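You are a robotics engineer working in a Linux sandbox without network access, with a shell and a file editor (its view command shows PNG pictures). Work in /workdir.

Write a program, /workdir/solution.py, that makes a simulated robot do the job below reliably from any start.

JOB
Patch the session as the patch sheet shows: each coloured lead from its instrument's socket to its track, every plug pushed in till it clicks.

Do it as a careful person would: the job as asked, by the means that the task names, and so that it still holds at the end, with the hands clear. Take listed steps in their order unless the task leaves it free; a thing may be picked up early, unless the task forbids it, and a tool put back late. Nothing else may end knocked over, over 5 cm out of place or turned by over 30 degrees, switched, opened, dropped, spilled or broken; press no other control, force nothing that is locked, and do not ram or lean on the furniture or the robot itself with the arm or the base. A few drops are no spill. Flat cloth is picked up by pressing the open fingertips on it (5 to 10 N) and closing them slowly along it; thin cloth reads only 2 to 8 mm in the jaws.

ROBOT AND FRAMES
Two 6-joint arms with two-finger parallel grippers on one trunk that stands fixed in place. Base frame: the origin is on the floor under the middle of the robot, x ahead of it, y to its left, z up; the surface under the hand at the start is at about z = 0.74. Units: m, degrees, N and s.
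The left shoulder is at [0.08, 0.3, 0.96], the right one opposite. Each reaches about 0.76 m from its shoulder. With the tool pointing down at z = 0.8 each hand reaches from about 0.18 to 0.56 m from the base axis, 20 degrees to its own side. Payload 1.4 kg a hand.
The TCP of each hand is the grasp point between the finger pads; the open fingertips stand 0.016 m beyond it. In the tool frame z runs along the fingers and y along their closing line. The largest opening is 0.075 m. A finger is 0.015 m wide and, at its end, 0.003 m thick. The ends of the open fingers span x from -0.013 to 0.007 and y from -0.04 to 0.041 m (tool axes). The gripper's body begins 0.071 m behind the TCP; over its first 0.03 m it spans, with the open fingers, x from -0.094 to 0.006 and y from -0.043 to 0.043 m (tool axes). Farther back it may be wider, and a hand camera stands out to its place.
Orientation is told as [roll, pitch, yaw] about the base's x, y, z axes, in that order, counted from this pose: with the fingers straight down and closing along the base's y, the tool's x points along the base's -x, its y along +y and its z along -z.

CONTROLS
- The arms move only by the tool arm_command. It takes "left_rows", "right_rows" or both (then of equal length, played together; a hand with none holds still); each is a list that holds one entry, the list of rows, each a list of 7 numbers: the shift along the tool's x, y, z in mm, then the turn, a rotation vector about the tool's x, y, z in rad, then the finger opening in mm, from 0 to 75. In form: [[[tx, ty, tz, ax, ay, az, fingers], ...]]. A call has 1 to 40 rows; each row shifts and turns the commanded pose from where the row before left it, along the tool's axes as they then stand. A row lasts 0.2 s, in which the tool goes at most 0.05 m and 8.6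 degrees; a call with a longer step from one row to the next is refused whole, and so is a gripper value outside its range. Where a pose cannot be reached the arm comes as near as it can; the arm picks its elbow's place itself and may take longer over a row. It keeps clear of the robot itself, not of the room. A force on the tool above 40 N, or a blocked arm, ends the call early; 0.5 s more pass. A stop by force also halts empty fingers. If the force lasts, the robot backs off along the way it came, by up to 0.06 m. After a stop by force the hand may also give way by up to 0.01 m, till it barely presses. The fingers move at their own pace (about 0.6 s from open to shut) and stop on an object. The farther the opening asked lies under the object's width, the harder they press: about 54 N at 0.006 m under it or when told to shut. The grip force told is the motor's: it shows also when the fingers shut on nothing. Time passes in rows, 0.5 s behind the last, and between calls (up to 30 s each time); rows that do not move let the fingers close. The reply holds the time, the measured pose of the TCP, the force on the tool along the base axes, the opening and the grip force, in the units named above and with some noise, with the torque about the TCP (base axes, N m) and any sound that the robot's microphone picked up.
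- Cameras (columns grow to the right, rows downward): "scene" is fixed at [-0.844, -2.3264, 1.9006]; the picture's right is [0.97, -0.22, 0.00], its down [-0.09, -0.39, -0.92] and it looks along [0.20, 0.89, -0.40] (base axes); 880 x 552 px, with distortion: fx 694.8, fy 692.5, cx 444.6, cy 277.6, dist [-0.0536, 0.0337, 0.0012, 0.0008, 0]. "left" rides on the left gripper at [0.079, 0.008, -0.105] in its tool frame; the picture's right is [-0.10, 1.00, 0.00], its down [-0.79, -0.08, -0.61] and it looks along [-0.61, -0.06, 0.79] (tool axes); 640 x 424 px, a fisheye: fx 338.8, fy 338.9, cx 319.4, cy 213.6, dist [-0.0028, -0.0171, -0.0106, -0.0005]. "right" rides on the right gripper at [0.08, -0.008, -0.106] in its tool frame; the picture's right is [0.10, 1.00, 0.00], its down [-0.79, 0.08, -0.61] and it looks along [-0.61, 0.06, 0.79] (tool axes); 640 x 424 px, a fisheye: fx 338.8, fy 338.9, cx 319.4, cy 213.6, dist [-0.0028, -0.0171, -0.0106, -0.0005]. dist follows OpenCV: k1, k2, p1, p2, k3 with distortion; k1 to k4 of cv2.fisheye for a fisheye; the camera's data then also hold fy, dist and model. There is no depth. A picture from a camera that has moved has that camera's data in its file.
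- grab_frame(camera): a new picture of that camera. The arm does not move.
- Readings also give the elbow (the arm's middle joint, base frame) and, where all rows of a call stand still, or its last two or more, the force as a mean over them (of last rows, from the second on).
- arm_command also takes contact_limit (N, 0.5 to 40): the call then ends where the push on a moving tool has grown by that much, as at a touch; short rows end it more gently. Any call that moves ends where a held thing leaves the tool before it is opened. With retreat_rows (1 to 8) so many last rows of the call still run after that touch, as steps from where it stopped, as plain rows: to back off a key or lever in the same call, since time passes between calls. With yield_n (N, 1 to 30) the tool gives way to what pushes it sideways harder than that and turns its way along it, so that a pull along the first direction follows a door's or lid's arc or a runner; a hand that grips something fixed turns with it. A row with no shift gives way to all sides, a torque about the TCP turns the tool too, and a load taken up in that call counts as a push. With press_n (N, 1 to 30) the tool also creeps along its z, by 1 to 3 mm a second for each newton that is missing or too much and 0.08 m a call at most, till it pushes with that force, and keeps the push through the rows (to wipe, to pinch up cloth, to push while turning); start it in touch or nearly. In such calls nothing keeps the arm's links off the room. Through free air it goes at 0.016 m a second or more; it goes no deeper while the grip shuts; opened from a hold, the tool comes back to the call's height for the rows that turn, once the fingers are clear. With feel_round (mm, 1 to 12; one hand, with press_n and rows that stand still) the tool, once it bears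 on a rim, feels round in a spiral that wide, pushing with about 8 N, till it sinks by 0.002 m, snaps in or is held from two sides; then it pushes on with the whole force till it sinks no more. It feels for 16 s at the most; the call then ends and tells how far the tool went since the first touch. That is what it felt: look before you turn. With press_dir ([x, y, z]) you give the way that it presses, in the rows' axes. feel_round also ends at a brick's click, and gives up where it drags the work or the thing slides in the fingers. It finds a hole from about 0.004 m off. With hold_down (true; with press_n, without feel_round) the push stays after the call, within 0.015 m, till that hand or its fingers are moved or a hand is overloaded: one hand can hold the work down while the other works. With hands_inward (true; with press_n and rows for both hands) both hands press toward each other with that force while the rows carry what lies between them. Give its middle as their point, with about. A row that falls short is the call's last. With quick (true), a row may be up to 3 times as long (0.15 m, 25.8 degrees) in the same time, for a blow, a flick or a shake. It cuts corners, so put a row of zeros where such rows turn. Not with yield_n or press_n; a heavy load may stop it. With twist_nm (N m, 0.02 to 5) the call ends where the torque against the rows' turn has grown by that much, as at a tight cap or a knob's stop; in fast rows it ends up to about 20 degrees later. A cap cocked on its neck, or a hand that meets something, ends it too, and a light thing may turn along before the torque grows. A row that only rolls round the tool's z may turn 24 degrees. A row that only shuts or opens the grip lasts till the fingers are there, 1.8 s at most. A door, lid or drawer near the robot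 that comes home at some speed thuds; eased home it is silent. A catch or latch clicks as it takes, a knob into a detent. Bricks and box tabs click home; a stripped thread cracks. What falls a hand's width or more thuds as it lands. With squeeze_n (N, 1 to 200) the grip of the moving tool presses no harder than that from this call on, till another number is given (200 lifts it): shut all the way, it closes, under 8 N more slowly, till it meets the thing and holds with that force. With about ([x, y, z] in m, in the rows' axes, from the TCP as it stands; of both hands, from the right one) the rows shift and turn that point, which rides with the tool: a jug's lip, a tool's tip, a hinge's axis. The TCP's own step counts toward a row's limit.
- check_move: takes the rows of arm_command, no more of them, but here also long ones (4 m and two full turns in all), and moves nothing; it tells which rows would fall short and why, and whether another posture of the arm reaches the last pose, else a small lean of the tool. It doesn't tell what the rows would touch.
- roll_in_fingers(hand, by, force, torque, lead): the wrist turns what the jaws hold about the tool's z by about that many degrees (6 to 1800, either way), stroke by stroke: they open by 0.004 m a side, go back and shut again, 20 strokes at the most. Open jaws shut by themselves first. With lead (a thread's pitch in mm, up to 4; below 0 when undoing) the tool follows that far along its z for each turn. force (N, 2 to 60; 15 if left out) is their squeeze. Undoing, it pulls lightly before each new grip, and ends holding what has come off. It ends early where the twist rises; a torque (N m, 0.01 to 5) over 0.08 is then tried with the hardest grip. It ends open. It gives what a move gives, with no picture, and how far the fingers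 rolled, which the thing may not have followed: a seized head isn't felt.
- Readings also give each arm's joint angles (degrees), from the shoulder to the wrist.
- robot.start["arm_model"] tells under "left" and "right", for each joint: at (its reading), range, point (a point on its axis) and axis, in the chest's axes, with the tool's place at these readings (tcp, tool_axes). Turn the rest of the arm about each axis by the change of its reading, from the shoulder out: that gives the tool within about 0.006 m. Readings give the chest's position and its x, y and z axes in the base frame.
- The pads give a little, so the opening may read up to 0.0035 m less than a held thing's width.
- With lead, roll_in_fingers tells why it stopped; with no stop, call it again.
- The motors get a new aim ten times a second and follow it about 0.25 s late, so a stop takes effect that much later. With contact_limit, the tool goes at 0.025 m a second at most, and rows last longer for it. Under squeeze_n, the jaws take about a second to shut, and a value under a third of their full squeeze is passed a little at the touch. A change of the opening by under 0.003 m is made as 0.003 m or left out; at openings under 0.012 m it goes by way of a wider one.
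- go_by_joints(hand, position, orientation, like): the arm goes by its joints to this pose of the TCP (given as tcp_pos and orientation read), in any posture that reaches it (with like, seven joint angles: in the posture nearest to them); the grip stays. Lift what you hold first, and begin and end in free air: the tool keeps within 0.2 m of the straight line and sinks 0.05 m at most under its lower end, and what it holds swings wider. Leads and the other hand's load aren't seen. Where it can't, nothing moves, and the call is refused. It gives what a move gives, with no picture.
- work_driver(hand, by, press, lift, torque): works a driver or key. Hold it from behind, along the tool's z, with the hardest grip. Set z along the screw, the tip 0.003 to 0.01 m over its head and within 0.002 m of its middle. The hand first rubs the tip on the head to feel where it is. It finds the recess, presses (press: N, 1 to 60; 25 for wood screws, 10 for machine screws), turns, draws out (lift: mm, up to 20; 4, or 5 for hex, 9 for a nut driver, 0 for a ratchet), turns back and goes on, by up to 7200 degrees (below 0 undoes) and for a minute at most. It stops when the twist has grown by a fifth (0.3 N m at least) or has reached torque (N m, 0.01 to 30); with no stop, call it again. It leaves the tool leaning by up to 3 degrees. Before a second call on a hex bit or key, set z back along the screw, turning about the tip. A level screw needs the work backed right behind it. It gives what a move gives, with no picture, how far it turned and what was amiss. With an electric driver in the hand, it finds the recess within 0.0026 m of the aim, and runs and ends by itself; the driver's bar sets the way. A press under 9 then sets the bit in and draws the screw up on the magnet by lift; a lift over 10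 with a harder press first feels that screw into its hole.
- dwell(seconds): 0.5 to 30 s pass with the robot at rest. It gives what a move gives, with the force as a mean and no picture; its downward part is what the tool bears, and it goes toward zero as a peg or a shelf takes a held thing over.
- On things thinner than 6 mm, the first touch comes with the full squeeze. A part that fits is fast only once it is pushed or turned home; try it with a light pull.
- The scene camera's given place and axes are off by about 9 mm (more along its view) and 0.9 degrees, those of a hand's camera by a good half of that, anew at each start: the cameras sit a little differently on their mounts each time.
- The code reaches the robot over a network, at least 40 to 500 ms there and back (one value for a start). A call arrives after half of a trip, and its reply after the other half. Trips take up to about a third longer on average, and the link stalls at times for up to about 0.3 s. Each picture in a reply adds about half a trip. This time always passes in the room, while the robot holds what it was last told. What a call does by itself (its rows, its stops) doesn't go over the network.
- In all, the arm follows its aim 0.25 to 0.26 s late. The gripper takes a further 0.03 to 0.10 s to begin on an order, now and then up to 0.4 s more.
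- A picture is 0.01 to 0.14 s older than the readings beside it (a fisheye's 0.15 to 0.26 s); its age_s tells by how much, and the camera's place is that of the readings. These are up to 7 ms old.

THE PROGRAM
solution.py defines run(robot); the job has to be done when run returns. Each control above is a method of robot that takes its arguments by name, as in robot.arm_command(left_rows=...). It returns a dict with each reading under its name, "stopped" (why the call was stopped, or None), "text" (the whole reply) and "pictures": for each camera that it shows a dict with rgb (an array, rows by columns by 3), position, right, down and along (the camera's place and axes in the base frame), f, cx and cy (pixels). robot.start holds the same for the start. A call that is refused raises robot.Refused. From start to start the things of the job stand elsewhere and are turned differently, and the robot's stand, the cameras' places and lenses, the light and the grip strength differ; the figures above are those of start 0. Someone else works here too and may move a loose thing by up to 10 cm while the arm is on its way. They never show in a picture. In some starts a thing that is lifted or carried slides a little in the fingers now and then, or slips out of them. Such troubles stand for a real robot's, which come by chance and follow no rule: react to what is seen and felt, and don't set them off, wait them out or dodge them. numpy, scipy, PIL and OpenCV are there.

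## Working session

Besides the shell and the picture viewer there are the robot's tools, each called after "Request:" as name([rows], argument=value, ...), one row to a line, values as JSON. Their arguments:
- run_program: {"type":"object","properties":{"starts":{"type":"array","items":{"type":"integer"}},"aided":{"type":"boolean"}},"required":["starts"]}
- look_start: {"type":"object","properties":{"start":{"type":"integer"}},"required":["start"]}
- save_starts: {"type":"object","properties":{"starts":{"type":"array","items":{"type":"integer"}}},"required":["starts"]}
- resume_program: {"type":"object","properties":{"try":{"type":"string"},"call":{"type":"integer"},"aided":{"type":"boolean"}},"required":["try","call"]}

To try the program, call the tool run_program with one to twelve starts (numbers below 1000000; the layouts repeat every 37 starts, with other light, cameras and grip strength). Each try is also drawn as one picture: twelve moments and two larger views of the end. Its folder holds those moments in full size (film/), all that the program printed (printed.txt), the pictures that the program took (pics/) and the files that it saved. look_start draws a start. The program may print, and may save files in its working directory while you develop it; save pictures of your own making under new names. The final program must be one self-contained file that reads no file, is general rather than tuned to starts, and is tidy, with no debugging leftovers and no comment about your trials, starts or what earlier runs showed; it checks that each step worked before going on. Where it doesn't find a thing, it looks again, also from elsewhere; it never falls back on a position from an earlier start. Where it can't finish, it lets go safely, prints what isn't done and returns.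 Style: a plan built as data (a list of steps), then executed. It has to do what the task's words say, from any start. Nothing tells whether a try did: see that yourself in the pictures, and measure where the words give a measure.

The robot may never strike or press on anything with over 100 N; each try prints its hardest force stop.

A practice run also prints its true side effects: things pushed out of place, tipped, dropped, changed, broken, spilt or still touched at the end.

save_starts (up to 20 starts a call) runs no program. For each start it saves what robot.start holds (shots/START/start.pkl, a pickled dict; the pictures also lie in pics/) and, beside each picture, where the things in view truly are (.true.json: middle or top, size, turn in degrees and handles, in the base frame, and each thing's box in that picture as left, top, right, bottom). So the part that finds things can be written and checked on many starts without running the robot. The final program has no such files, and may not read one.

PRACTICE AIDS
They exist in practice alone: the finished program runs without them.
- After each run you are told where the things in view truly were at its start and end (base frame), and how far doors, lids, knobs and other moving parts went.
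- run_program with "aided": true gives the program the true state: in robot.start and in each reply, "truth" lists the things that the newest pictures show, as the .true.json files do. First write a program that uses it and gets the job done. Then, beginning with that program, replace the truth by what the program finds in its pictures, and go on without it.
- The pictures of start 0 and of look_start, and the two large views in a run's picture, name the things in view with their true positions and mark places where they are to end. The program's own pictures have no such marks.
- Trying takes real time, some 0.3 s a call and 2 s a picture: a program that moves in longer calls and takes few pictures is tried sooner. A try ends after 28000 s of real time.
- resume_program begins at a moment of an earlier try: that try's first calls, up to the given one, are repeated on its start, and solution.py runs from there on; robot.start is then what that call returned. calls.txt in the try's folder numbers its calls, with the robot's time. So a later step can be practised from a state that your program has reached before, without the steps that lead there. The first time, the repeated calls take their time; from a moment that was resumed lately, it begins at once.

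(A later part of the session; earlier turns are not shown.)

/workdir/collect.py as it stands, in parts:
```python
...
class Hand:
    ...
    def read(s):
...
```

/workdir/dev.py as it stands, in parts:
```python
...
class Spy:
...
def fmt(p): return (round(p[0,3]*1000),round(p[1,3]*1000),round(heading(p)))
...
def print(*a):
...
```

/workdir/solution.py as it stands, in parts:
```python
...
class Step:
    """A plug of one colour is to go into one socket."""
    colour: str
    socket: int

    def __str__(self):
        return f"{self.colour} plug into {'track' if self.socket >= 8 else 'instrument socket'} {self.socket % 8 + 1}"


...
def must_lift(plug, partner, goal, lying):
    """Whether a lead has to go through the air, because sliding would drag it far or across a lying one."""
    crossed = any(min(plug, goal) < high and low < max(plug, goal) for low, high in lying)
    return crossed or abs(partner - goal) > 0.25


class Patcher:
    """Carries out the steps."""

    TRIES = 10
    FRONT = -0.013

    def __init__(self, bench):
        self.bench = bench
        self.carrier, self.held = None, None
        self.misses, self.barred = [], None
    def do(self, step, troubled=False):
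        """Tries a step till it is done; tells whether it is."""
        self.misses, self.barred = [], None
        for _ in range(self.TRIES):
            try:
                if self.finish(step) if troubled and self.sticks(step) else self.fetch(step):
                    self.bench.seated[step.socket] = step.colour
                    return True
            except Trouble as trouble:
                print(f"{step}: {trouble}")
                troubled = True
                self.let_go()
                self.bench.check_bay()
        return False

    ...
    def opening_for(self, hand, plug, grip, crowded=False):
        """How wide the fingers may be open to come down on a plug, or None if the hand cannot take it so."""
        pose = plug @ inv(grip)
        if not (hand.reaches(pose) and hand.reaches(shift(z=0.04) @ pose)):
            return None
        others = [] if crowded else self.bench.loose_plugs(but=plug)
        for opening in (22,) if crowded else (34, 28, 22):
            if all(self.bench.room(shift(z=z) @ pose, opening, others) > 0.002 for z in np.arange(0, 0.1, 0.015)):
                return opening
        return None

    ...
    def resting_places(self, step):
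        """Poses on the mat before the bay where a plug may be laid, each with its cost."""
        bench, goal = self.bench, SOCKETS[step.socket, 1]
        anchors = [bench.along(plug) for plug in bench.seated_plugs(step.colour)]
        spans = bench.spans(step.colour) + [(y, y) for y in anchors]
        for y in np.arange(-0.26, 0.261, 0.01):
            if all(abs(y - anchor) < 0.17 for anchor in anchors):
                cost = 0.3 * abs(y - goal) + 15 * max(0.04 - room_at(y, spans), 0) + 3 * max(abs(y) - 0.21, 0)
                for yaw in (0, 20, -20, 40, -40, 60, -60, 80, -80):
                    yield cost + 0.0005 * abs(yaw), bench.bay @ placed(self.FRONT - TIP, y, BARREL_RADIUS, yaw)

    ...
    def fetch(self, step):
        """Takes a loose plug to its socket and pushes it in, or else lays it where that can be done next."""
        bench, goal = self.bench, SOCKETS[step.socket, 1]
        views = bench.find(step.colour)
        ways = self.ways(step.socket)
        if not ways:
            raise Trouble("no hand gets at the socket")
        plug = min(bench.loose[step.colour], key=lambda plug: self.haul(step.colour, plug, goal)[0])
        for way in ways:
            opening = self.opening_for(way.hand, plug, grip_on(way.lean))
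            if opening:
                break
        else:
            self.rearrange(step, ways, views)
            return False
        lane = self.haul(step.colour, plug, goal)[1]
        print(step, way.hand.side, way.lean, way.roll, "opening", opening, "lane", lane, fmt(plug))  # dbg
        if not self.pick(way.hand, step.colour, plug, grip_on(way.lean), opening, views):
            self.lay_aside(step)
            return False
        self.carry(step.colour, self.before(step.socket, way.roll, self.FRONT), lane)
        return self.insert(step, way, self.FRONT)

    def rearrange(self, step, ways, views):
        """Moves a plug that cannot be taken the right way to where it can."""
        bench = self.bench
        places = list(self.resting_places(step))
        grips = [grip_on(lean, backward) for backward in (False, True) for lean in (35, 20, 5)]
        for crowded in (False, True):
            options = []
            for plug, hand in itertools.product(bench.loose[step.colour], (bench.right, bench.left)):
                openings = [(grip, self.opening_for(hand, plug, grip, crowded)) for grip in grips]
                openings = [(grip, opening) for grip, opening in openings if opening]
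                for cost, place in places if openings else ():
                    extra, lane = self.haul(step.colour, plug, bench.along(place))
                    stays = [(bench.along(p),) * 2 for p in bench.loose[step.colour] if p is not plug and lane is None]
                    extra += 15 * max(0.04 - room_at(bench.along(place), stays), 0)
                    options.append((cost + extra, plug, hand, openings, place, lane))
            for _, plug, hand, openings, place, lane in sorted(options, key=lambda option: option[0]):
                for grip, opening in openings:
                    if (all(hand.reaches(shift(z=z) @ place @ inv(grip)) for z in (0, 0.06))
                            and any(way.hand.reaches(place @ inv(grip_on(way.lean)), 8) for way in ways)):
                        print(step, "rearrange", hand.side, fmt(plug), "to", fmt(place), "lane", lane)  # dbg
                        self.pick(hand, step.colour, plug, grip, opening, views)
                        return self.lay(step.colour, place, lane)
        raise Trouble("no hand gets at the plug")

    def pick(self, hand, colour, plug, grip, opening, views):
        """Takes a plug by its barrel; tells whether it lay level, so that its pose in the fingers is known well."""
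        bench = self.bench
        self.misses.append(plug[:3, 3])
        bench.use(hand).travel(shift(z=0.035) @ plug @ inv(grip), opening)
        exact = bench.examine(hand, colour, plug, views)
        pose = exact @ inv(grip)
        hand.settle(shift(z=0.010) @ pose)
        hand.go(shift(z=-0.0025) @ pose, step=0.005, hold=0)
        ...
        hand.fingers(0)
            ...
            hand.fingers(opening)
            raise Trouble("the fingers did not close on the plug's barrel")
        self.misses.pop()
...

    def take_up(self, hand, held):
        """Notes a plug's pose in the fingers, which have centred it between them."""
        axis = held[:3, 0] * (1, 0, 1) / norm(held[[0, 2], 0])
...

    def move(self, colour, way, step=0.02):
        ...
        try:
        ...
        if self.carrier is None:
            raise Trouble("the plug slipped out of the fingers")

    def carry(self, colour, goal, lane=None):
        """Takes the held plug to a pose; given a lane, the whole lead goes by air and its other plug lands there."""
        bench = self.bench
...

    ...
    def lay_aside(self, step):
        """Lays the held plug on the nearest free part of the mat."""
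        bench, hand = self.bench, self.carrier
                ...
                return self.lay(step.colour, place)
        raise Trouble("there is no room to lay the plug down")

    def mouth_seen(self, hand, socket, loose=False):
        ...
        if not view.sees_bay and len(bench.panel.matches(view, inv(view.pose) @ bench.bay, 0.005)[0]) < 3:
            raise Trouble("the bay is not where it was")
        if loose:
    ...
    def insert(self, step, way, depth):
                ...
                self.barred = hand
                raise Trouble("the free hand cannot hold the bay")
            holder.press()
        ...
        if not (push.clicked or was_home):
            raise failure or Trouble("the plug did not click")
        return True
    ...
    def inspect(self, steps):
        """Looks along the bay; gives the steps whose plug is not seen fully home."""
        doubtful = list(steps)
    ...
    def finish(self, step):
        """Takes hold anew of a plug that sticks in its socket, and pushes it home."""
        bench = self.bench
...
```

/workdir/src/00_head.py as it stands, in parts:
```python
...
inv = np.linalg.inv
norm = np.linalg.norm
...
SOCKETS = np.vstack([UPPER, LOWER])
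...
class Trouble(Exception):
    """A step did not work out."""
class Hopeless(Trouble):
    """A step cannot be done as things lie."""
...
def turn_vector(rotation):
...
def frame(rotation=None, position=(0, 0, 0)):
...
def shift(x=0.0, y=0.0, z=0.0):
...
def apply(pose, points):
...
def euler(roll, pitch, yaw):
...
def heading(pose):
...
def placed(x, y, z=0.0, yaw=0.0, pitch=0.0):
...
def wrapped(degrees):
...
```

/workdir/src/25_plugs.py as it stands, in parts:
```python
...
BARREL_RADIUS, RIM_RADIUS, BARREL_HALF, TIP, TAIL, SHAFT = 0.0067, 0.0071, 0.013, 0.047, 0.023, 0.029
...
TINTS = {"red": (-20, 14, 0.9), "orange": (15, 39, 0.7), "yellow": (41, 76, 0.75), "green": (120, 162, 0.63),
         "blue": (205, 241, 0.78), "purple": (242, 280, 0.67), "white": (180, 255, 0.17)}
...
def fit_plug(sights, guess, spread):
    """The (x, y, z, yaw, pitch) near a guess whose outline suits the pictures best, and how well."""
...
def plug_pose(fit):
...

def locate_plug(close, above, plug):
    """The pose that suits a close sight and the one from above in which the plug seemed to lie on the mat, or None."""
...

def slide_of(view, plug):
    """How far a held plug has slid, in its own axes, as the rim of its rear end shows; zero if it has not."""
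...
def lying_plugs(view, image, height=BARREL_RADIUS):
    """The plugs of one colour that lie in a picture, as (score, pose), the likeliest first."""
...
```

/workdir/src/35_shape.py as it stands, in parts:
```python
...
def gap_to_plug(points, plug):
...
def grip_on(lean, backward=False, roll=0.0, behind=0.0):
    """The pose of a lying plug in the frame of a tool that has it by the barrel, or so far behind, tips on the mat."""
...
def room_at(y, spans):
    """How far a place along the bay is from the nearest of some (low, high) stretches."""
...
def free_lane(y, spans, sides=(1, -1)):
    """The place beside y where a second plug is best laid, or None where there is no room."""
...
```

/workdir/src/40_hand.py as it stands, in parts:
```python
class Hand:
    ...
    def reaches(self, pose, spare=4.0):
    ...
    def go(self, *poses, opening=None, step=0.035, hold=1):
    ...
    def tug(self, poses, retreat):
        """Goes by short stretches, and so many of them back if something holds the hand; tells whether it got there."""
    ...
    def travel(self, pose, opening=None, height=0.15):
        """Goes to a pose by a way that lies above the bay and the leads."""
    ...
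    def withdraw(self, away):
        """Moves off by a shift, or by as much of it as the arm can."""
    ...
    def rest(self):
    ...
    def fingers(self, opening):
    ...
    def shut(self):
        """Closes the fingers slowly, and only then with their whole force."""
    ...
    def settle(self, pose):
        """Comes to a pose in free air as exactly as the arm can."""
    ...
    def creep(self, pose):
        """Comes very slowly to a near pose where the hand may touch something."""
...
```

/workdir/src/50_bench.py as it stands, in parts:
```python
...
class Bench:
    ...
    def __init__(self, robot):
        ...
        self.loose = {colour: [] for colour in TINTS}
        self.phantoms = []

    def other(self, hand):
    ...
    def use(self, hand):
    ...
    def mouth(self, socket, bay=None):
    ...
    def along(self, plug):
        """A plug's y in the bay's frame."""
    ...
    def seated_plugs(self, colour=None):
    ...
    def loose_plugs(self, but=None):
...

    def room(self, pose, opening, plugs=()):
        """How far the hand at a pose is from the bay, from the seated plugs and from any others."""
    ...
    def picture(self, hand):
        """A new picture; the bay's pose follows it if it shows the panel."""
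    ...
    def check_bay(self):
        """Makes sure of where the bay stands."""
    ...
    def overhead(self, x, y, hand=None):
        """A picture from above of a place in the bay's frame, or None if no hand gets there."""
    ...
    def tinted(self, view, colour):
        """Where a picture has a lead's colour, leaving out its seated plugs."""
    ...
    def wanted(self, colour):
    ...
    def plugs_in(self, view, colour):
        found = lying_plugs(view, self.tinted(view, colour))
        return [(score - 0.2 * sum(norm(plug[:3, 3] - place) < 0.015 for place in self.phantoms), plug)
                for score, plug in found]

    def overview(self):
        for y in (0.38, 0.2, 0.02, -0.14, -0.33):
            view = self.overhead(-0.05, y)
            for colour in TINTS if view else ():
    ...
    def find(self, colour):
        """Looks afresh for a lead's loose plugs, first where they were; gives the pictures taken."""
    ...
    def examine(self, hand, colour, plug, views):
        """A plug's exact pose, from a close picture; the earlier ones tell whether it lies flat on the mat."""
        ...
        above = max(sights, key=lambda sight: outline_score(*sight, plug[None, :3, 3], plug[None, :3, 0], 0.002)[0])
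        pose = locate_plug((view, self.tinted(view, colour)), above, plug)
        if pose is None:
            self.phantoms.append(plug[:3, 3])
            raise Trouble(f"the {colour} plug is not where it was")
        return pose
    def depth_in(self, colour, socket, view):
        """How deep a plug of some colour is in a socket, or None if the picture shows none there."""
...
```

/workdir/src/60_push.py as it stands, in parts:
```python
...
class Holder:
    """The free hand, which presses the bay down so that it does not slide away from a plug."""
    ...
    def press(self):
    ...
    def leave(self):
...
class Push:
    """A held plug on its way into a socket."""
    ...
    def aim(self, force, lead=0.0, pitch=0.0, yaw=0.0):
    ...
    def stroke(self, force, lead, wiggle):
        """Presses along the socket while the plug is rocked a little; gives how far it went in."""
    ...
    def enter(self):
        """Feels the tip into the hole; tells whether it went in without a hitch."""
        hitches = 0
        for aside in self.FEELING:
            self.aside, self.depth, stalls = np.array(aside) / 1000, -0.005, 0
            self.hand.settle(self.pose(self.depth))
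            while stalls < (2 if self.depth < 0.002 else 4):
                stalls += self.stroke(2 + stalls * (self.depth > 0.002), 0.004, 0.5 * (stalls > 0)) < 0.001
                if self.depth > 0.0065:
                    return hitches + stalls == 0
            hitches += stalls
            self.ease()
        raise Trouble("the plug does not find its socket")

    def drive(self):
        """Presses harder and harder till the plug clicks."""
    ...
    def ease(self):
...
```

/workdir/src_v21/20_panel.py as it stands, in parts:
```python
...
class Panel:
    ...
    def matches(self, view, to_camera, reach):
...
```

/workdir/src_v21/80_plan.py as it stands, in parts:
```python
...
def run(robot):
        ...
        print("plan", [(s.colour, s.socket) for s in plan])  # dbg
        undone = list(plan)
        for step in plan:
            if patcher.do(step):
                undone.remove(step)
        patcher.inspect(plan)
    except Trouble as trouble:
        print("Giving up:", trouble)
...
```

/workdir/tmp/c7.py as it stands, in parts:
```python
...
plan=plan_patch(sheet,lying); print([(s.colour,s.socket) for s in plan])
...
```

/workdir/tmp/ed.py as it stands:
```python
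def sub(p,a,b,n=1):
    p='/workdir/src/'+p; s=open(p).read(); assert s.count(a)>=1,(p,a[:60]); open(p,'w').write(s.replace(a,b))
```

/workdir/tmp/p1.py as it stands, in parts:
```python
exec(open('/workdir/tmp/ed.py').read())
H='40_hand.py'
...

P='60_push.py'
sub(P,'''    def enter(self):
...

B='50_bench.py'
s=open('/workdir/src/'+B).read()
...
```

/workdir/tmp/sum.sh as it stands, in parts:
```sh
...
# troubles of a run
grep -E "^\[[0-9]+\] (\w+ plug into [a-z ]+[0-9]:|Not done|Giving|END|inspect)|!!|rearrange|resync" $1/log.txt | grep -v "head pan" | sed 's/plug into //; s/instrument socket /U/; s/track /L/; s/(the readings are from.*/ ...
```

```bash
cd /workdir && cat > tmp/p2.py <<'E'
exec(open('/workdir/tmp/ed.py').read())
s=open('/workdir/src/25_plugs.py').read()
a=s.index("def locate_plug("); b=s.index("def slide_of(")
s=s[:a]+'''def locate_plug(close, above, plug, margin):
    """A plug's pose from two sights, or None; it is taken to lie on the mat unless that fits worse by the margin."""
    place, yaw = plug[:3, 3], math.radians(heading(plug))
    flat, score = fit_plug([close, above], [*place, yaw, 0], [0.004, 0.004, 0.001, 0.1, 0])
    ray = above[0].pose[:3, 3] - place
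    starts = [(-0.008, 0), *itertools.product((0.004, 0.014, 0.026, 0.04, 0.06), (-0.25, 0.25))]
    free, best = max((fit_plug([close, above], [*(place + ray * up / ray[2]), yaw, pitch], [0.005] * 3 + [0.15, 0.2])
                      for up, pitch in starts), key=lambda fit: fit[1])
    print("  examine", round(score, 2), (flat[:3] - place) * 1000, "free", round(best, 2), (free[:3] - place) * 1000, np.degrees(free[3:]))  # dbg
    if max(score, best) < 0.33:
        return None
    if best > score + margin and (abs(free[4]) > 0.18 or abs(free[2] - place[2]) > 0.0045):
        return plug_pose(free)
    return plug_pose(fit_plug([close], [*flat[:2], place[2], *flat[3:]], [0.003, 0.003, 0, 0.07, 0])[0])


'''+s[b:]
open('/workdir/src/25_plugs.py','w').write(s)
B='50_bench.py'
sub(B,"        pose = locate_plug((view, self.tinted(view, colour)), above, plug)\n        if pose is None:\n            self.phantoms.append(plug[:3, 3])\n",
"        margin = (0.075, 0.0, 1.0)[self.misses_at(plug) % 3]\n        pose = locate_plug((view, self.tinted(view, colour)), above, plug, margin)\n        if pose is None:\n            self.misses.append(plug[:3, 3])\n")
sub(B,"        self.phantoms = []\n","        self.misses = []\n")
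sub(B,'''        found = lying_plugs(view, self.tinted(view, colour))
        return [(score - 0.2 * sum(norm(plug[:3, 3] - place) < 0.015 for place in self.phantoms), plug)
                for score, plug in found]
''','''        found = lying_plugs(view, self.tinted(view, colour))
        return [(score - 0.06 * self.misses_at(plug), plug) for score, plug in found]

    def misses_at(self, plug):
        """How often the fingers have been after a plug at this place in vain."""
        return sum(norm(plug[:3, 3] - place) < 0.015 for place in self.misses)
''')
sub(B,'''    def room(self, pose, opening, plugs=()):''','''    def lifts_freely(self, plug):
        """Whether a lying plug can go straight up without meeting a seated one."""
        points = apply(plug, np.outer(np.arange(-TAIL, TIP, 0.005), (1, 0, 0)))
        swept = np.vstack([points + (0, 0, z) for z in np.arange(0, 0.08, 0.008)])
        return all(gap_to_plug(swept, seated).min() > 0.006 for seated in self.seated_plugs())

    def room(self, pose, opening, plugs=()):''')
E
python3 tmp/p2.py && cat > src/70_patcher.py <<'E'


# ---------------------------------------------------------------- patching

@dataclass(frozen=True)
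class Step:
    """A plug of one colour is to go into one socket."""
    colour: str
    socket: int

    def __str__(self):
        return f"{self.colour} plug into {'track' if self.socket >= 8 else 'instrument socket'} {self.socket % 8 + 1}"


@dataclass(frozen=True)
class Way:
    """How a hand can put a plug into a socket: its lean, its roll about the plug, and the depth that it starts at."""
    hand: Hand
    lean: float
    roll: float
    front: float


def must_lift(plug, partner, goal, lying):
    """Whether a lead has to go through the air, because sliding would drag it far or across a lying one."""
    crossed = any(min(plug, goal) < high and low < max(plug, goal) for low, high in lying)
    return crossed or abs(partner - goal) > 0.25


class Patcher:
    """Carries out the steps."""

    TRIES = 12
    FRONTS = (-0.017, -0.012, -0.007)

    def __init__(self, bench):
        self.bench = bench
        self.step, self.barred = None, None
        self.carrier, self.held = None, None

    def do(self, step, troubled=False):
        """Tries a step till it is done, or till nothing more can be tried."""
        bench, chances = self.bench, 2
        self.step, self.barred, bench.misses = step, None, []
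        bench.seated.pop(step.socket, None)
        for _ in range(self.TRIES):
            try:
                depth = self.sticking_depth() if troubled else None
                troubled = False
                self.fetch() if depth is None else self.finish(depth)
            except Trouble as trouble:
                print(f"{step}: {trouble}")
                troubled, chances = True, chances - isinstance(trouble, Hopeless)
                self.let_go()
                bench.check_bay()
            if step.socket in bench.seated or not chances:
                return

    def inspect(self, steps):
        """Looks along the bay; gives the steps whose plug is not seen fully home."""
        bench, doubtful = self.bench, list(steps)
        for y in (0.13, 0.0, -0.13, 0.065, -0.065, 0.19, -0.19):
            near = [step for step in doubtful if abs(SOCKETS[step.socket, 1] - y) < 0.11]
            view = bench.overhead(-0.02, y) if near else None
            for step in near if view else ():
                spare = 0.003 if step.socket in bench.seated else 0.0
                if (bench.depth_in(step.colour, step.socket, view) or 0) > SHAFT - spare:
                    doubtful.remove(step)
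        print("inspect", [str(step) for step in doubtful])  # dbg
        return doubtful

    # Choosing

    @property
    def goal(self):
        return SOCKETS[self.step.socket, 1]

    def before(self, roll, depth):
        """The pose of a plug that is in line with the step's socket, and so deep in it."""
        return self.bench.mouth(self.step.socket) @ frame(euler(roll, 0, 0)) @ shift(depth - TIP)

    def ways(self, leans, fronts):
        bench, ways = self.bench, []
        hands = (bench.left, bench.right) if self.goal > 0.1 else (bench.right, bench.left)
        for hand, lean in itertools.product(hands, leans):
            for roll, front in itertools.product((0, 12, -12, 20, -20), fronts):
                poses = [self.before(roll, depth) @ inv(grip_on(lean)) for depth in (SHAFT, 0.01, front)]
                if all(bench.room(pose, 19) > 0.002 and hand.reaches(pose) for pose in poses):
                    ways.append(Way(hand, lean, roll, front))
                    break
        if not ways:
            raise Hopeless("no hand gets at the socket")
        return [way for way in ways if way.hand is not self.barred] or ways

    def opening_for(self, hand, plug, grip, crowded=False):
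        """How wide the fingers may be open to come down on a plug, or None if the hand cannot take it so."""
        pose = plug @ inv(grip)
        if not (hand.reaches(pose, 6) and hand.reaches(shift(z=0.04) @ pose, 6)):
            return None
        others = [] if crowded else self.bench.loose_plugs(but=plug)
        for opening in (22,) if crowded else (34, 28, 22):
            if all(self.bench.room(shift(z=z) @ pose, opening, others) > 0.002 for z in np.arange(0, 0.1, 0.015)):
                return opening
        return None

    def haul(self, plug, goal):
        """How the lead gets to a place along the bay by one plug: the cost, and where its other plug is to land."""
        bench, colour = self.bench, self.step.colour
        y = bench.along(plug)
        cost = 0.1 * bench.misses_at(plug) ** 2
        partners = [other for other in bench.loose[colour] if other is not plug]
        lying = [(bench.along(other),) * 2 for c in TINTS if c != colour for other in bench.loose[c]]
        if bench.wanted(colour) == 1 or (partners and not must_lift(y, bench.along(partners[0]), goal, lying)):
            return cost + 0.2 * abs(y - goal) + 0.3 * any(abs(bench.along(p) - goal) < 0.025 for p in partners), None
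        side = np.sign((inv(plug) @ partners[0])[1, 3]) if partners else 1
        for extra, sides in ((0.1, (side,)), (0.4, (-side,))):
            lane = free_lane(goal, bench.spans(colour), sides)
            if lane is not None:
                return cost + extra, lane
        return cost + 0.6, goal - 0.045 * np.sign(goal)

    def resting_places(self):
        """Poses on the mat before the bay where a plug may be laid, each with its cost."""
        bench, colour = self.bench, self.step.colour
        anchors = [bench.along(plug) for plug in bench.seated_plugs(colour)]
        spans = bench.spans(colour) + [(y, y) for y in anchors]
        for y in np.arange(-0.26, 0.241, 0.01):
            if all(abs(y - anchor) < 0.17 for anchor in anchors):
                cost = 0.3 * abs(y - self.goal) + 15 * max(0.04 - room_at(y, spans), 0) + 3 * max(abs(y) - 0.21, 0)
                for front, yaw in itertools.product(self.FRONTS, (0, 20, -20, 40, -40, 60, -60, 80, -80)):
                    yield cost + front + 0.0005 * abs(yaw), bench.bay @ placed(front - TIP, y, BARREL_RADIUS, yaw)

    def tow_path(self, hand, plug, grip, goal):
        """Poses that draw a plug along the mat, off the panel and a little toward a place along the bay; or None."""
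        bench = self.bench
        x, y, z = apply(inv(bench.bay), plug[:3, 3])
        for back, aside in itertools.product(np.linspace(np.clip(x + 0.095, 0, 0.05), 0, 5), (0.035, 0)):
            moves = [(-back, share * aside * np.sign(goal - y), min(BARREL_RADIUS - z, 0) + 0.002) for share in (0, 0.5, 1)]
            path = [shift(*bench.bay[:3, :3] @ move) @ plug @ inv(grip) for move in moves]
            if back + aside > 0.012 and all(hand.reaches(pose) and bench.room(pose, 14) > 0.002 for pose in path):
                return path
        return None

    # Getting a plug to its socket

    def fetch(self):
        """Takes a loose plug to its socket and pushes it in, or else lays it where that can be done next."""
        bench = self.bench
        views = bench.find(self.step.colour)
        ways = self.ways((40, 36, 32, 28), self.FRONTS)
        plug = min(bench.loose[self.step.colour], key=lambda plug: self.haul(plug, self.goal)[0])
        for way in ways if bench.lifts_freely(plug) else ():
            opening = self.opening_for(way.hand, plug, grip_on(way.lean))
            if opening and way.hand is ways[0].hand or opening and not self.better_first(ways[0], plug):
                break
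        else:
            return self.rearrange(ways, views)
        lane = self.haul(plug, self.goal)[1]
        print(self.step, way.hand.side, way.lean, way.roll, way.front, "opening", opening, "lane", lane, fmt(plug))  # dbg
        if not self.pick(way.hand, plug, grip_on(way.lean), opening, views):
            return self.lay_aside()
        self.carry(self.before(way.roll, way.front), lane)
        return self.insert(way, way.front)

    def rearrange(self, ways, views):
        """Moves a plug that cannot be taken the right way to where it can."""
        bench, colour = self.bench, self.step.colour
        places = list(self.resting_places())
        grips = [grip_on(lean, backward, roll) for roll in (0, 15, -15) for backward in (False, True) for lean in (35, 20, 5)]
        for crowded in (False, True):
            options = []
            for plug, hand in itertools.product(filter(bench.lifts_freely, bench.loose[colour]), (bench.right, bench.left)):
                openings = [(grip, self.opening_for(hand, plug, grip, crowded)) for grip in grips]
                openings = [(grip, opening) for grip, opening in openings if opening]
                for cost, place in places if openings else ():
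                    extra, lane = self.haul(plug, bench.along(place))
                    stays = [(bench.along(p),) * 2 for p in bench.loose[colour] if p is not plug and lane is None]
                    extra += 15 * max(0.04 - room_at(bench.along(place), stays), 0)
                    options.append((cost + extra, plug, hand, openings, place, lane))
            for _, plug, hand, openings, place, lane in sorted(options, key=lambda option: option[0]):
                if not any(way.hand.reaches(place @ inv(grip_on(way.lean)), 8) for way in ways[:2]):
                    continue
                for grip, opening in openings:
                    poses = [shift(z=z) @ place @ inv(grip) for z in (0, 0.03, 0.06)]
                    if all(hand.reaches(pose) and bench.room(pose, 24) > 0.002 for pose in poses):
                        print(self.step, "rearrange", hand.side, fmt(plug), "to", fmt(place), "lane", lane)  # dbg
                        self.pick(hand, plug, grip, opening, views)
                        return self.lay(place, lane)
        return self.tow_out(bench.along(min(places, key=lambda item: item[0])[1]), views)

    def tow_out(self, goal, views):
        """Draws a plug that cannot be lifted into the open, by its barrel, its tail or its cord."""
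        bench = self.bench
        plugs = sorted(bench.loose[self.step.colour], key=bench.misses_at)
        for plug, behind, crowded, lean, backward, hand in itertools.product(
                plugs, (0, 0.014, 0.028, 0.042), (False, True), (20, 35, 45, 5), (False, True), (bench.right, bench.left)):
            grip = grip_on(lean, backward, 0, behind)
            opening = self.opening_for(hand, plug, grip, crowded)
            if opening and self.tow_path(hand, plug, grip, goal):
                print(self.step, "tow", hand.side, lean, backward, behind, opening, fmt(plug), round(goal, 3))  # dbg
                self.grasp(hand, plug, grip, opening, views)
                return self.tow(hand, grip, goal)
        raise Hopeless("no hand gets at the plug")

    def tow(self, hand, grip, goal):
        path = self.tow_path(hand, hand.pose @ grip, grip, goal)
        if path:
            hand.tug(path, 1)
        self.release(hand)

    def grasp(self, hand, plug, grip, opening, views):
        """Closes the fingers on a lying plug; gives its exact pose."""
        self.bench.use(hand).travel(shift(z=0.035) @ plug @ inv(grip), opening)
        exact = self.bench.examine(hand, self.step.colour, plug, views)
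        pose = placed(*exact[:3, 3], heading(exact)) @ inv(grip)
        hand.settle(shift(z=0.010) @ pose)
        hand.creep(shift(z=-0.0007) @ pose)
        hand.shut()
        return exact

    def pick(self, hand, plug, grip, opening, views):
        """Takes a plug by its barrel; tells whether it lay level, so that its pose in the fingers is known well."""
        bench, colour = self.bench, self.step.colour
        exact = self.grasp(hand, plug, grip, opening, views)
        print("  picked", hand.width, (inv(hand.pose) @ exact - grip)[:3, 3] * 1000)  # dbg
        bench.misses.append(plug[:3, 3])
        self.take_up(hand, exact)
        bench.misses.pop()
        bench.loose[colour] = [other for other in bench.loose[colour] if other is not plug]
        return abs(exact[2, 0]) < 0.05

    def take_up(self, hand, plug):
        """Notes a plug's pose in the fingers, which have centred it between them."""
        if not 0.011 < hand.width < 0.0155:
            self.release(hand)
            raise Trouble("the fingers did not close on the plug's barrel")
        held = inv(hand.pose) @ plug
        axis = held[:3, 0] * (1, 0, 1) / norm(held[[0, 2], 0])
        side = np.cross(held[:3, 2], axis)
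        side /= norm(side)
        self.carrier = hand
        self.held = frame(np.array([axis, side, np.cross(axis, side)]).T, held[:3, 3] * (1, 0, 1))

    def release(self, hand, away=(0, 0, 0.04), opening=24):
        self.carrier = None
        hand.fingers(opening)
        hand.withdraw(away)

    def move(self, way, step=0.02, wary=False):
        """Leads the held plug through some poses and checks that it is still there; a wary hand minds any pull."""
        hand, poses = self.carrier, [pose @ inv(self.held) for pose in way]
        try:
            caught = not hand.tug(poses, 99) if wary else hand.go(*poses, step=step)
        finally:
            if hand.width < 0.01:
                self.bench.loose[self.step.colour].append(hand.pose @ self.held)
                self.carrier = None
        if self.carrier is None:
            raise Trouble("the plug slipped out of the fingers")
        if caught:
            if (hand.pose @ self.held)[2, 3] < 0.02:
                self.tow(hand, self.held, self.bench.along(way[-1]))
            raise Trouble("the plug is caught in another lead")

    def carry(self, goal, lane=None):
        """Takes the held plug to a pose; given a lane, the whole lead goes by air and its other plug lands there."""
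        bench, colour = self.bench, self.step.colour
        start, end = inv(bench.bay) @ self.carrier.pose @ self.held, inv(bench.bay) @ goal
        (x, y, z), (end_x, end_y, end_z) = start[:3, 3], end[:3, 3]
        seated = [(bench.along(plug),) * 2 for plug in bench.seated_plugs()]
        wary = z < 0.02 and room_at(y, seated) < 0.04
        lifted = shift(z=max(0.034 - z, 0)) @ start
        if lane is None:
            sense, way = np.sign(end_y - y), [lifted, shift(min(end_x - x, 0)) @ lifted]
            places = [apply(inv(bench.bay), plug[:3, 3]) for plug in bench.seated_plugs() + bench.loose_plugs()]
            between = [p for p in places if -0.02 < sense * (p[1] - y) < abs(end_y - y) + 0.01]
            height = max([end_z, lifted[2, 3]] + [p[2] + 0.035 for p in between])
            free = max(min([sense * (p[1] - y) - 0.04 for p in between], default=0.6 * abs(end_y - y)), 0)
            share = free / max(abs(end_y - y), 1e-3)
            turned = heading(start) + share * wrapped(heading(end) - heading(start))
            way += [placed(way[-1][0, 3] + share * (end_x - way[-1][0, 3]), y + sense * free, height, turned),
                    shift(z=height - end_z) @ end, end]
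            return self.move([bench.bay @ pose for pose in way], wary=wary)
        over = np.mean([y] + [bench.along(plug) for plug in bench.loose[colour]])
        rise = [lifted, shift(z=max(0.11 - z, 0)) @ start] + [
            placed(-0.05, over, up, heading(start) * share, pitch)
            for up, pitch, share in ((0.14, 0, 1), (0.22, -20, 0.6), (0.32, -40, 0.3), (0.45, -45, 0))]
        touchdown = placed(-0.03, lane, 0, heading(end) / 2)
        fall = [touchdown @ placed(ahead, share * (end_y - lane), up, 0, pitch) for ahead, up, pitch, share in
                ((-0.02, 0.45, -45, 0), (0.05, 0.39, -45, 0), (0.05, 0.32, -45, 0), (0.02, 0.25, -35, 0.2),
                 (-0.02, 0.18, -20, 0.6))] + [shift(z=0.115 - end_z) @ end, end]
        if wary:
            self.move([bench.bay @ pose for pose in rise[:4]], wary=True)
        bench.loose[colour] = [bench.bay @ touchdown @ shift(-TIP, 0, BARREL_RADIUS)]
        return self.move([bench.bay @ pose for pose in rise[4 * wary:] + fall], 0.016)

    def lay(self, place, lane=None):
        self.carry(shift(z=0.012) @ place, lane)
        self.move([shift(z=0.002) @ place], 0.003)
        self.release(self.carrier)
        self.bench.loose[self.step.colour].append(place)

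    def lay_aside(self):
        """Lays the held plug on the nearest free part of the mat."""
        bench, hand = self.bench, self.carrier
        own = [(bench.along(plug),) * 2 for plug in bench.loose[self.step.colour]]
        here = bench.along(hand.pose)

        def cost(item):
            y = bench.along(item[1])
            return item[0] + abs(y - here) + 15 * max(0.04 - room_at(y, own), 0)

        for _, place in sorted(self.resting_places(), key=cost):
            poses = [shift(z=z) @ place @ inv(self.held) for z in (0, 0.02, 0.04, 0.06)]
            if all(hand.reaches(pose) and bench.room(pose, 24) > 0.002 for pose in poses):
                return self.lay(place)
        raise Trouble("there is no room to lay the plug down")

    def let_go(self):
        """Puts down whatever is held and takes both hands away."""
        if self.carrier is not None:
            with contextlib.suppress(Trouble):
                self.lay_aside()
        if self.carrier is not None:
            hand = self.carrier
            with contextlib.suppress(Trouble):
                hand.tug([shift(z=0.012 - (hand.pose @ self.held)[2, 3]) @ hand.pose], 1)
            self.carrier = None
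            hand.fingers(26)
        for hand in sorted((self.bench.left, self.bench.right), key=lambda hand: -hand.pose[2, 3]):
            with contextlib.suppress(Trouble):
                hand.rest()

    # Pushing it home

    def mouth_seen(self, hand, check_grip=False):
        """The socket's pose in a new picture, which also shows whether the held plug has slid in the fingers."""
        bench = self.bench
        view = bench.picture(hand)
        print("  bay", view.sees_bay, view.bay[:3, 3] * 1000, np.degrees(turn_vector(view.bay[:3, :3])), getattr(view, "marks", 0))  # dbg
        slide = slide_of(view, view.tool @ self.held) if check_grip else np.zeros(3)
        if abs(slide[0]) > 0.0035 or abs(slide[2]) > 0.0012:
            self.held = self.held @ shift(*slide)
            raise Trouble("the plug has slid in the fingers")
        if not view.sees_bay and len(bench.panel.matches(view, inv(view.pose) @ bench.bay, 0.005)[0]) < 3:
            raise Trouble("the bay is not where it was")
        return bench.mouth(self.step.socket, view.bay)

    def insert(self, way, depth):
        """Pushes the held plug home from some depth while the other hand holds the bay."""
        bench, hand, outside = self.bench, way.hand, depth < 0
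        push = Push(hand, self.held, self.mouth_seen(hand, outside), way.roll, depth)
        aims = [push.aim(0), push.aim(0, SHAFT - depth), push.aim(14, SHAFT - depth)]
        holder, failure = Holder(bench, hand, self.step.socket, aims), None
        try:
            if holder.pose is None:
                self.barred = hand
                raise Trouble("the free hand cannot hold the bay")
            holder.press()
            push.mouth = self.mouth_seen(hand, outside)
            if outside and not push.enter():
                self.mouth_seen(hand, True)
            push.drive()
        except Trouble as trouble:
            failure = trouble
        if push.clicked or (failure is None and depth > SHAFT - 0.0015):
            bench.seated[self.step.socket] = self.step.colour
        push.ease()
        if push.depth > 0.012 or hand.width < 0.01:
            self.carrier = None
            hand.fingers(21)
        with contextlib.suppress(Trouble):
            if self.carrier is not None:
                hand.go(push.pose(way.front), step=0.006)
        holder.leave()
        if self.carrier is None:
            hand.withdraw(push.mouth[:3, :3] @ euler(way.roll, 0, 0) @ (-0.012, 0, 0.05))
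        if self.step.socket not in bench.seated:
            raise failure or Trouble("the plug did not click")

    def sticking_depth(self):
        """How deep a plug sticks in the step's socket already, or None."""
        for aside in (0.02, -0.03):
            view = self.bench.overhead(-0.02, self.goal + aside)
            depth = self.bench.depth_in(self.step.colour, self.step.socket, view) if view else None
            if depth is not None:
                return depth
        return None

    def finish(self, depth):
        """Takes hold anew of a plug that sticks in its socket, and pushes it home."""
        way = self.ways((50, 45, 40, 36), [depth])[0]
        hand, grip = self.bench.use(way.hand), grip_on(way.lean) @ shift(z=0.003)
        above = shift(*self.bench.bay[:3, :3] @ euler(way.roll, 0, 0) @ (-0.005, 0, 0.035))
        hand.travel(above @ self.before(way.roll, depth) @ inv(grip), 24)
        plug = self.mouth_seen(hand) @ frame(euler(way.roll, 0, 0)) @ shift(depth - TIP)
        hand.go(plug @ inv(grip), step=0.008)
        hand.settle(plug @ inv(grip))
        hand.shut()
        self.take_up(hand, plug)
        self.insert(way, depth)
E
python3 - <<'E'
exec(open('/workdir/tmp/ed.py').read())
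sub('70_patcher.py',"            if opening and way.hand is ways[0].hand or opening and not self.better_first(ways[0], plug):\n","            if opening:\n")
sub('80_plan.py','''        undone = list(plan)
        for step in plan:
            if patcher.do(step):
                undone.remove(step)
        patcher.inspect(plan)
''','''        undone = plan
        for attempt in range(3):
            for step in undone:
                patcher.do(step, troubled=attempt > 0)
            undone = patcher.inspect(plan)
            if not undone:
                break
''')
E
cat src/80_plan.py | sed -n 28,70p
```

```text
def run(robot):
    robot = Spy(robot)  # dbg
    bench = Bench(robot)
    patcher = Patcher(bench)
    undone = None
    try:
        bench.study()
        sheet = read_sheet(bench)
        bench.overview()
        lying = {}
        for colour in sheet:
            if len(bench.loose[colour]) < 2:
                bench.find(colour)
            places = [bench.along(plug) for plug in bench.loose[colour]]
            lying[colour] = (min(places), max(places))
        plan = plan_patch(sheet, lying)
        print("plan", [(s.colour, s.socket) for s in plan])  # dbg
        undone = plan
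        for attempt in range(3):
            for step in undone:
                patcher.do(step, troubled=attempt > 0)
            undone = patcher.inspect(plan)
            if not undone:
                break
    except Trouble as trouble:
        print("Giving up:", trouble)
    finally:  # dbg
        dump(bench)  # dbg
    patcher.let_go()
    if undone is None:
        print("Not done: nothing is patched.")
    for step in undone or ():
        print("Not done:", step)
```

```bash
cd /workdir && python3 - <<'E'
exec(open('/workdir/tmp/ed.py').read())
P='70_patcher.py'
s=open('/workdir/src/'+P).read()
a=s.index("    def rearrange("); b=s.index("    def tow_out(")
s=s[:a]+'''    def rearrange(self, ways, views):
        """Moves a plug that cannot be taken the right way to where it can."""
        for wanted, crowded in itertools.product(([way for way in ways if way.lean > 35], ways), (False, True)):
            for hand, plug, grip, opening, place, lane in self.removals(wanted, crowded):
                print(self.step, "rearrange", hand.side, fmt(plug), "to", fmt(place), "lane", lane)  # dbg
                self.pick(hand, plug, grip, opening, views)
                return self.lay(place, lane)
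        return self.tow_out(self.bench.along(min(self.resting_places(), key=lambda item: item[0])[1]), views)

    def removals(self, ways, crowded):
        """How a plug can be lifted and laid where one of some ways can take it from; the handiest first."""
        bench, loose = self.bench, self.bench.loose[self.step.colour]
        grips = [grip_on(lean, back, roll) for roll in (0, 15, -15) for back in (False, True) for lean in (35, 20, 5)]
        places, options = list(self.resting_places()), []
        for plug, hand in itertools.product(filter(bench.lifts_freely, loose), (bench.right, bench.left)):
            openings = [(grip, self.opening_for(hand, plug, grip, crowded)) for grip in grips]
            openings = [(grip, opening) for grip, opening in openings if opening]
            haul = functools.lru_cache(maxsize=None)(functools.partial(self.haul, plug))
            for cost, place in places if openings else ():
                extra, lane = haul(round(bench.along(place), 4))
                stays = [(bench.along(other),) * 2 for other in loose if other is not plug and lane is None]
                extra += 15 * max(0.04 - room_at(bench.along(place), stays), 0)
                options.append((cost + extra, plug, hand, openings, place, lane))
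        for _, plug, hand, openings, place, lane in sorted(options, key=lambda option: option[0])[:1500]:
            for grip, opening in openings if any(w.hand.reaches(place @ inv(grip_on(w.lean)), 8) for w in ways) else ():
                poses = [shift(z=z) @ place @ inv(grip) for z in (0, 0.03, 0.06)]
                if all(hand.reaches(pose) and bench.room(pose, 24) > 0.002 for pose in poses):
                    yield hand, plug, grip, opening, place, lane

'''+s[b:]
open('/workdir/src/'+P,'w').write(s)
sub(P,'''                self.fetch() if depth is None else self.finish(depth)
''','''                if depth is None:
                    self.fetch()
                else:
                    self.finish(depth)
''')
sub('60_push.py','''        hitches = 0
        for aside in self.FEELING:
            self.aside, self.depth, stalls = np.array(aside) / 1000, -0.005, 0
            self.hand.settle(self.pose(self.depth))
            while stalls < (2 if self.depth < 0.002 else 4):
                stalls += self.stroke(2 + stalls * (self.depth > 0.002), 0.004, 0.5 * (stalls > 0)) < 0.001
                if self.depth > 0.0065:
                    return hitches + stalls == 0
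            hitches += stalls
            self.ease()
''','''        smooth = True
        for aside in self.FEELING:
            self.aside, self.depth, stalls = np.array(aside) / 1000, -0.005, 0
            self.hand.settle(self.pose(self.depth))
            while stalls < (2 if self.depth < 0.002 else 4):
                gain = self.stroke(2 + stalls * (self.depth > 0.002), 0.004, 0.5 * (stalls > 0))
                stalls = 0 if gain > 0.001 else stalls + 1
                smooth = smooth and not stalls
                if self.depth > 0.0065:
                    return smooth
            self.ease()
''')
sub('80_plan.py','''                bench.find(colour)
            places = [bench.along(plug) for plug in bench.loose[colour]]
''','''                with contextlib.suppress(Hopeless):
                    bench.find(colour)
            places = [bench.along(plug) for plug in bench.loose[colour]] or [math.inf]
''')
sub('80_plan.py',"        undone = plan\n","        plan = plan[:STEPS]  # dbg\n        undone = plan\n")
E
cat >> dev.py <<'E'
STEPS=14
class Enough(BaseException): pass
_do=Patcher.let_go
def let_go(self):
    Spy.troubles=getattr(Spy,'troubles',0)+1
    _do(self)
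    if Spy.troubles>MAXT or Spy.me.t>2700: raise Enough()
Patcher.let_go=let_go
MAXT=16
_run=run
def run(robot):
    try: _run(robot)
    except Enough: print('ENOUGH')
E
echo "STEPS=2; MAXT=3" > tmp/short.py; ./build.sh dev.py tmp/short.py; python3 -m pyflakes solution.py 2>/dev/null | head; cat tmp/c7.py | head -30
```

```text
import sys; sys.path.insert(0,'/workdir')
from lib import *
import pickle,time
np.set_printoptions(precision=1,suppress=True,linewidth=200)
class R: start=pickle.load(open('shots/3/start.pkl','rb'))
sheet={"red": (0, 9), "orange": (1, 8), "yellow": (3, 10), "green": (4, 13), "blue": (5, 11), "purple": (6, 15),"white": (7, 14)}
lying=dict(yellow=(.148,.192),green=(-.092,-.048),white=(-.192,-.148),orange=(-.307,-.263),purple=(-.402,-.358),red=(.29,.334),blue=(.38,.425))
plan=plan_patch(sheet,lying); print([(s.colour,s.socket) for s in plan])
for bx,by in ((0.5,-0.21),(0.5,-0.31),(0.45,-0.11),(0.4,-0.31),(0.4,-0.11)):
    B=Bench(R); P=Patcher(B)
    for h in (B.left,B.right): h.stand=inv(shift(bx,by,0.748))
    print(bx,by)
    for st in plan:
        t=time.time(); ws=P.ways(st.socket); out=[]
        for h in (B.left,B.right):
            w=[w for w in ws if w.hand is h]
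            if not w: continue
            w=w[0]; push=Push(h,grip_on(w.lean),B.mouth(st.socket),w.roll,P.FRONT)
            import io,contextlib; f=io.StringIO()
            with contextlib.redirect_stdout(f): H=Holder(B,h,st.socket,[push.aim(0), push.aim(0, SHAFT - P.FRONT), push.aim(14, SHAFT - P.FRONT)])
            out.append((h.side[0],w.lean,w.roll,[x.lean for x in ws if x.hand is h][-1],h.hardest(push.pose(SHAFT),np.array([1.,0,0]),push.held[:3,3]),' '.join(f.getvalue().split()[2:]),H.pose is not None and H.hand.hardest(H.pose,np.array([0,0,-1.]),FINGERTIP)))
        print('  ',st.socket,round(SOCKETS[st.socket,1],3),out,round(time.time()-t,1))
        B.seated[st.socket]=st.colour
```

```bash
cd /workdir && ls && wc -l src/* && cat build.sh && cat dev.py && cat tmp/short.py && tail -5 solution.py
```

```text
__pycache__
a1.py
a10.py
a11.py
a12.py
a2.py
a3.py
a4.py
a5.py
a6.py
a7.py
a8.py
a9.py
base.py
build.sh
cam.py
collect.py
dev.py
exp
exp_lib.py
lib.py
main.py
old
pics
runs
shots
solution.py
src
src_v21
start0
t1.py
t2.py
t3.py
t4.py
t5.py
t6.py
t7.py
tmp
tools.py
view.py
  100 src/00_head.py
   70 src/10_view.py
  147 src/20_panel.py
  153 src/25_plugs.py
   60 src/30_chain.py
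   59 src/35_shape.py
  293 src/40_hand.py
  249 src/50_bench.py
  169 src/55_sheet.py
  137 src/60_push.py
  407 src/70_patcher.py
   63 src/80_plan.py
 1907 total
#!/bin/bash
cd /workdir; cat src/*.py $@ > solution.py; python3 -m py_compile solution.py

import pickle, sys
np.set_printoptions(precision=1,suppress=True,linewidth=200)
VIEWS=[]
class Spy:
    def __init__(s,robot): s.r=robot; s.start=robot.start; s.Refused=robot.Refused; s.n=0; s.pics=0; Spy.me=s; s.t=0
    def __getattr__(s,k):
        f=getattr(s.r,k)
        def g(**kw):
            out=f(**kw); s.n+=1; s.t=out.get('time_s',s.t)
            if k=='grab_frame': s.pics+=1
            if k=='check_move': print('    CM',out['text'][:200].replace('\n',' | '))
            if k!='check_move':
                x=[p for l in out['text'].split('\n') if not l.startswith(('left_','right_','chest','time_s','taken','head pan')) and 'joints allow' not in l for p in [l]]
                x=[l for l in x if not l.startswith(('stops so far','heard: snap'))]
                if x: print('    !!',' | '.join(x)[:260])
            return out
        return g
_look=Hand.look
def look(self):
    v=_look(self); v.n=Spy.me.n; v.side=self.side; v.width=self.width; v.mount=self.mount
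    f=sys._getframe(1); names=[]
    while f and len(names)<4: names.append(f.f_code.co_name); f=f.f_back
    v.tag='<'.join(n for n in names if n!='picture')
    v.held=getattr(getattr(Patcher,'me',None),'held',None) if getattr(getattr(Patcher,'me',None),'carrier',None) is self else None
    v.seated=dict(Patcher.me.bench.seated)
    VIEWS.append(v); return v
Hand.look=look
_init=Patcher.__init__
def init(self,bench): _init(self,bench); Patcher.me=self
Patcher.__init__=init
def fmt(p): return (round(p[0,3]*1000),round(p[1,3]*1000),round(heading(p)))
def dump(bench):
    print('END calls',Spy.me.n,'pics',Spy.me.pics,'bay',fmt(bench.bay),'seated',len(bench.seated))
    pickle.dump(dict(views=[{k:x for k,x in v.__dict__.items() if k not in('rgb','grey')} for v in VIEWS],marks=bench.panel.marks),open('out.pkl','wb'))
_out=open('log.txt','w'); _print=print
def print(*a):
    _print('[%d]'%Spy.me.n,*a,file=_out,flush=True)
_clears=Hand.clears
def clears(self,route):
    ok=_clears(self,route)
    if not ok: print('    check_move says no')
    return ok
Hand.clears=clears
STEPS=14
class Enough(BaseException): pass
_do=Patcher.let_go
def let_go(self):
    Spy.troubles=getattr(Spy,'troubles',0)+1
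    _do(self)
    if Spy.troubles>MAXT or Spy.me.t>2700: raise Enough()
Patcher.let_go=let_go
MAXT=16
_run=run
def run(robot):
    try: _run(robot)
    except Enough: print('ENOUGH')
STEPS=2; MAXT=3
_run=run
def run(robot):
    try: _run(robot)
    except Enough: print('ENOUGH')
STEPS=2; MAXT=3
```

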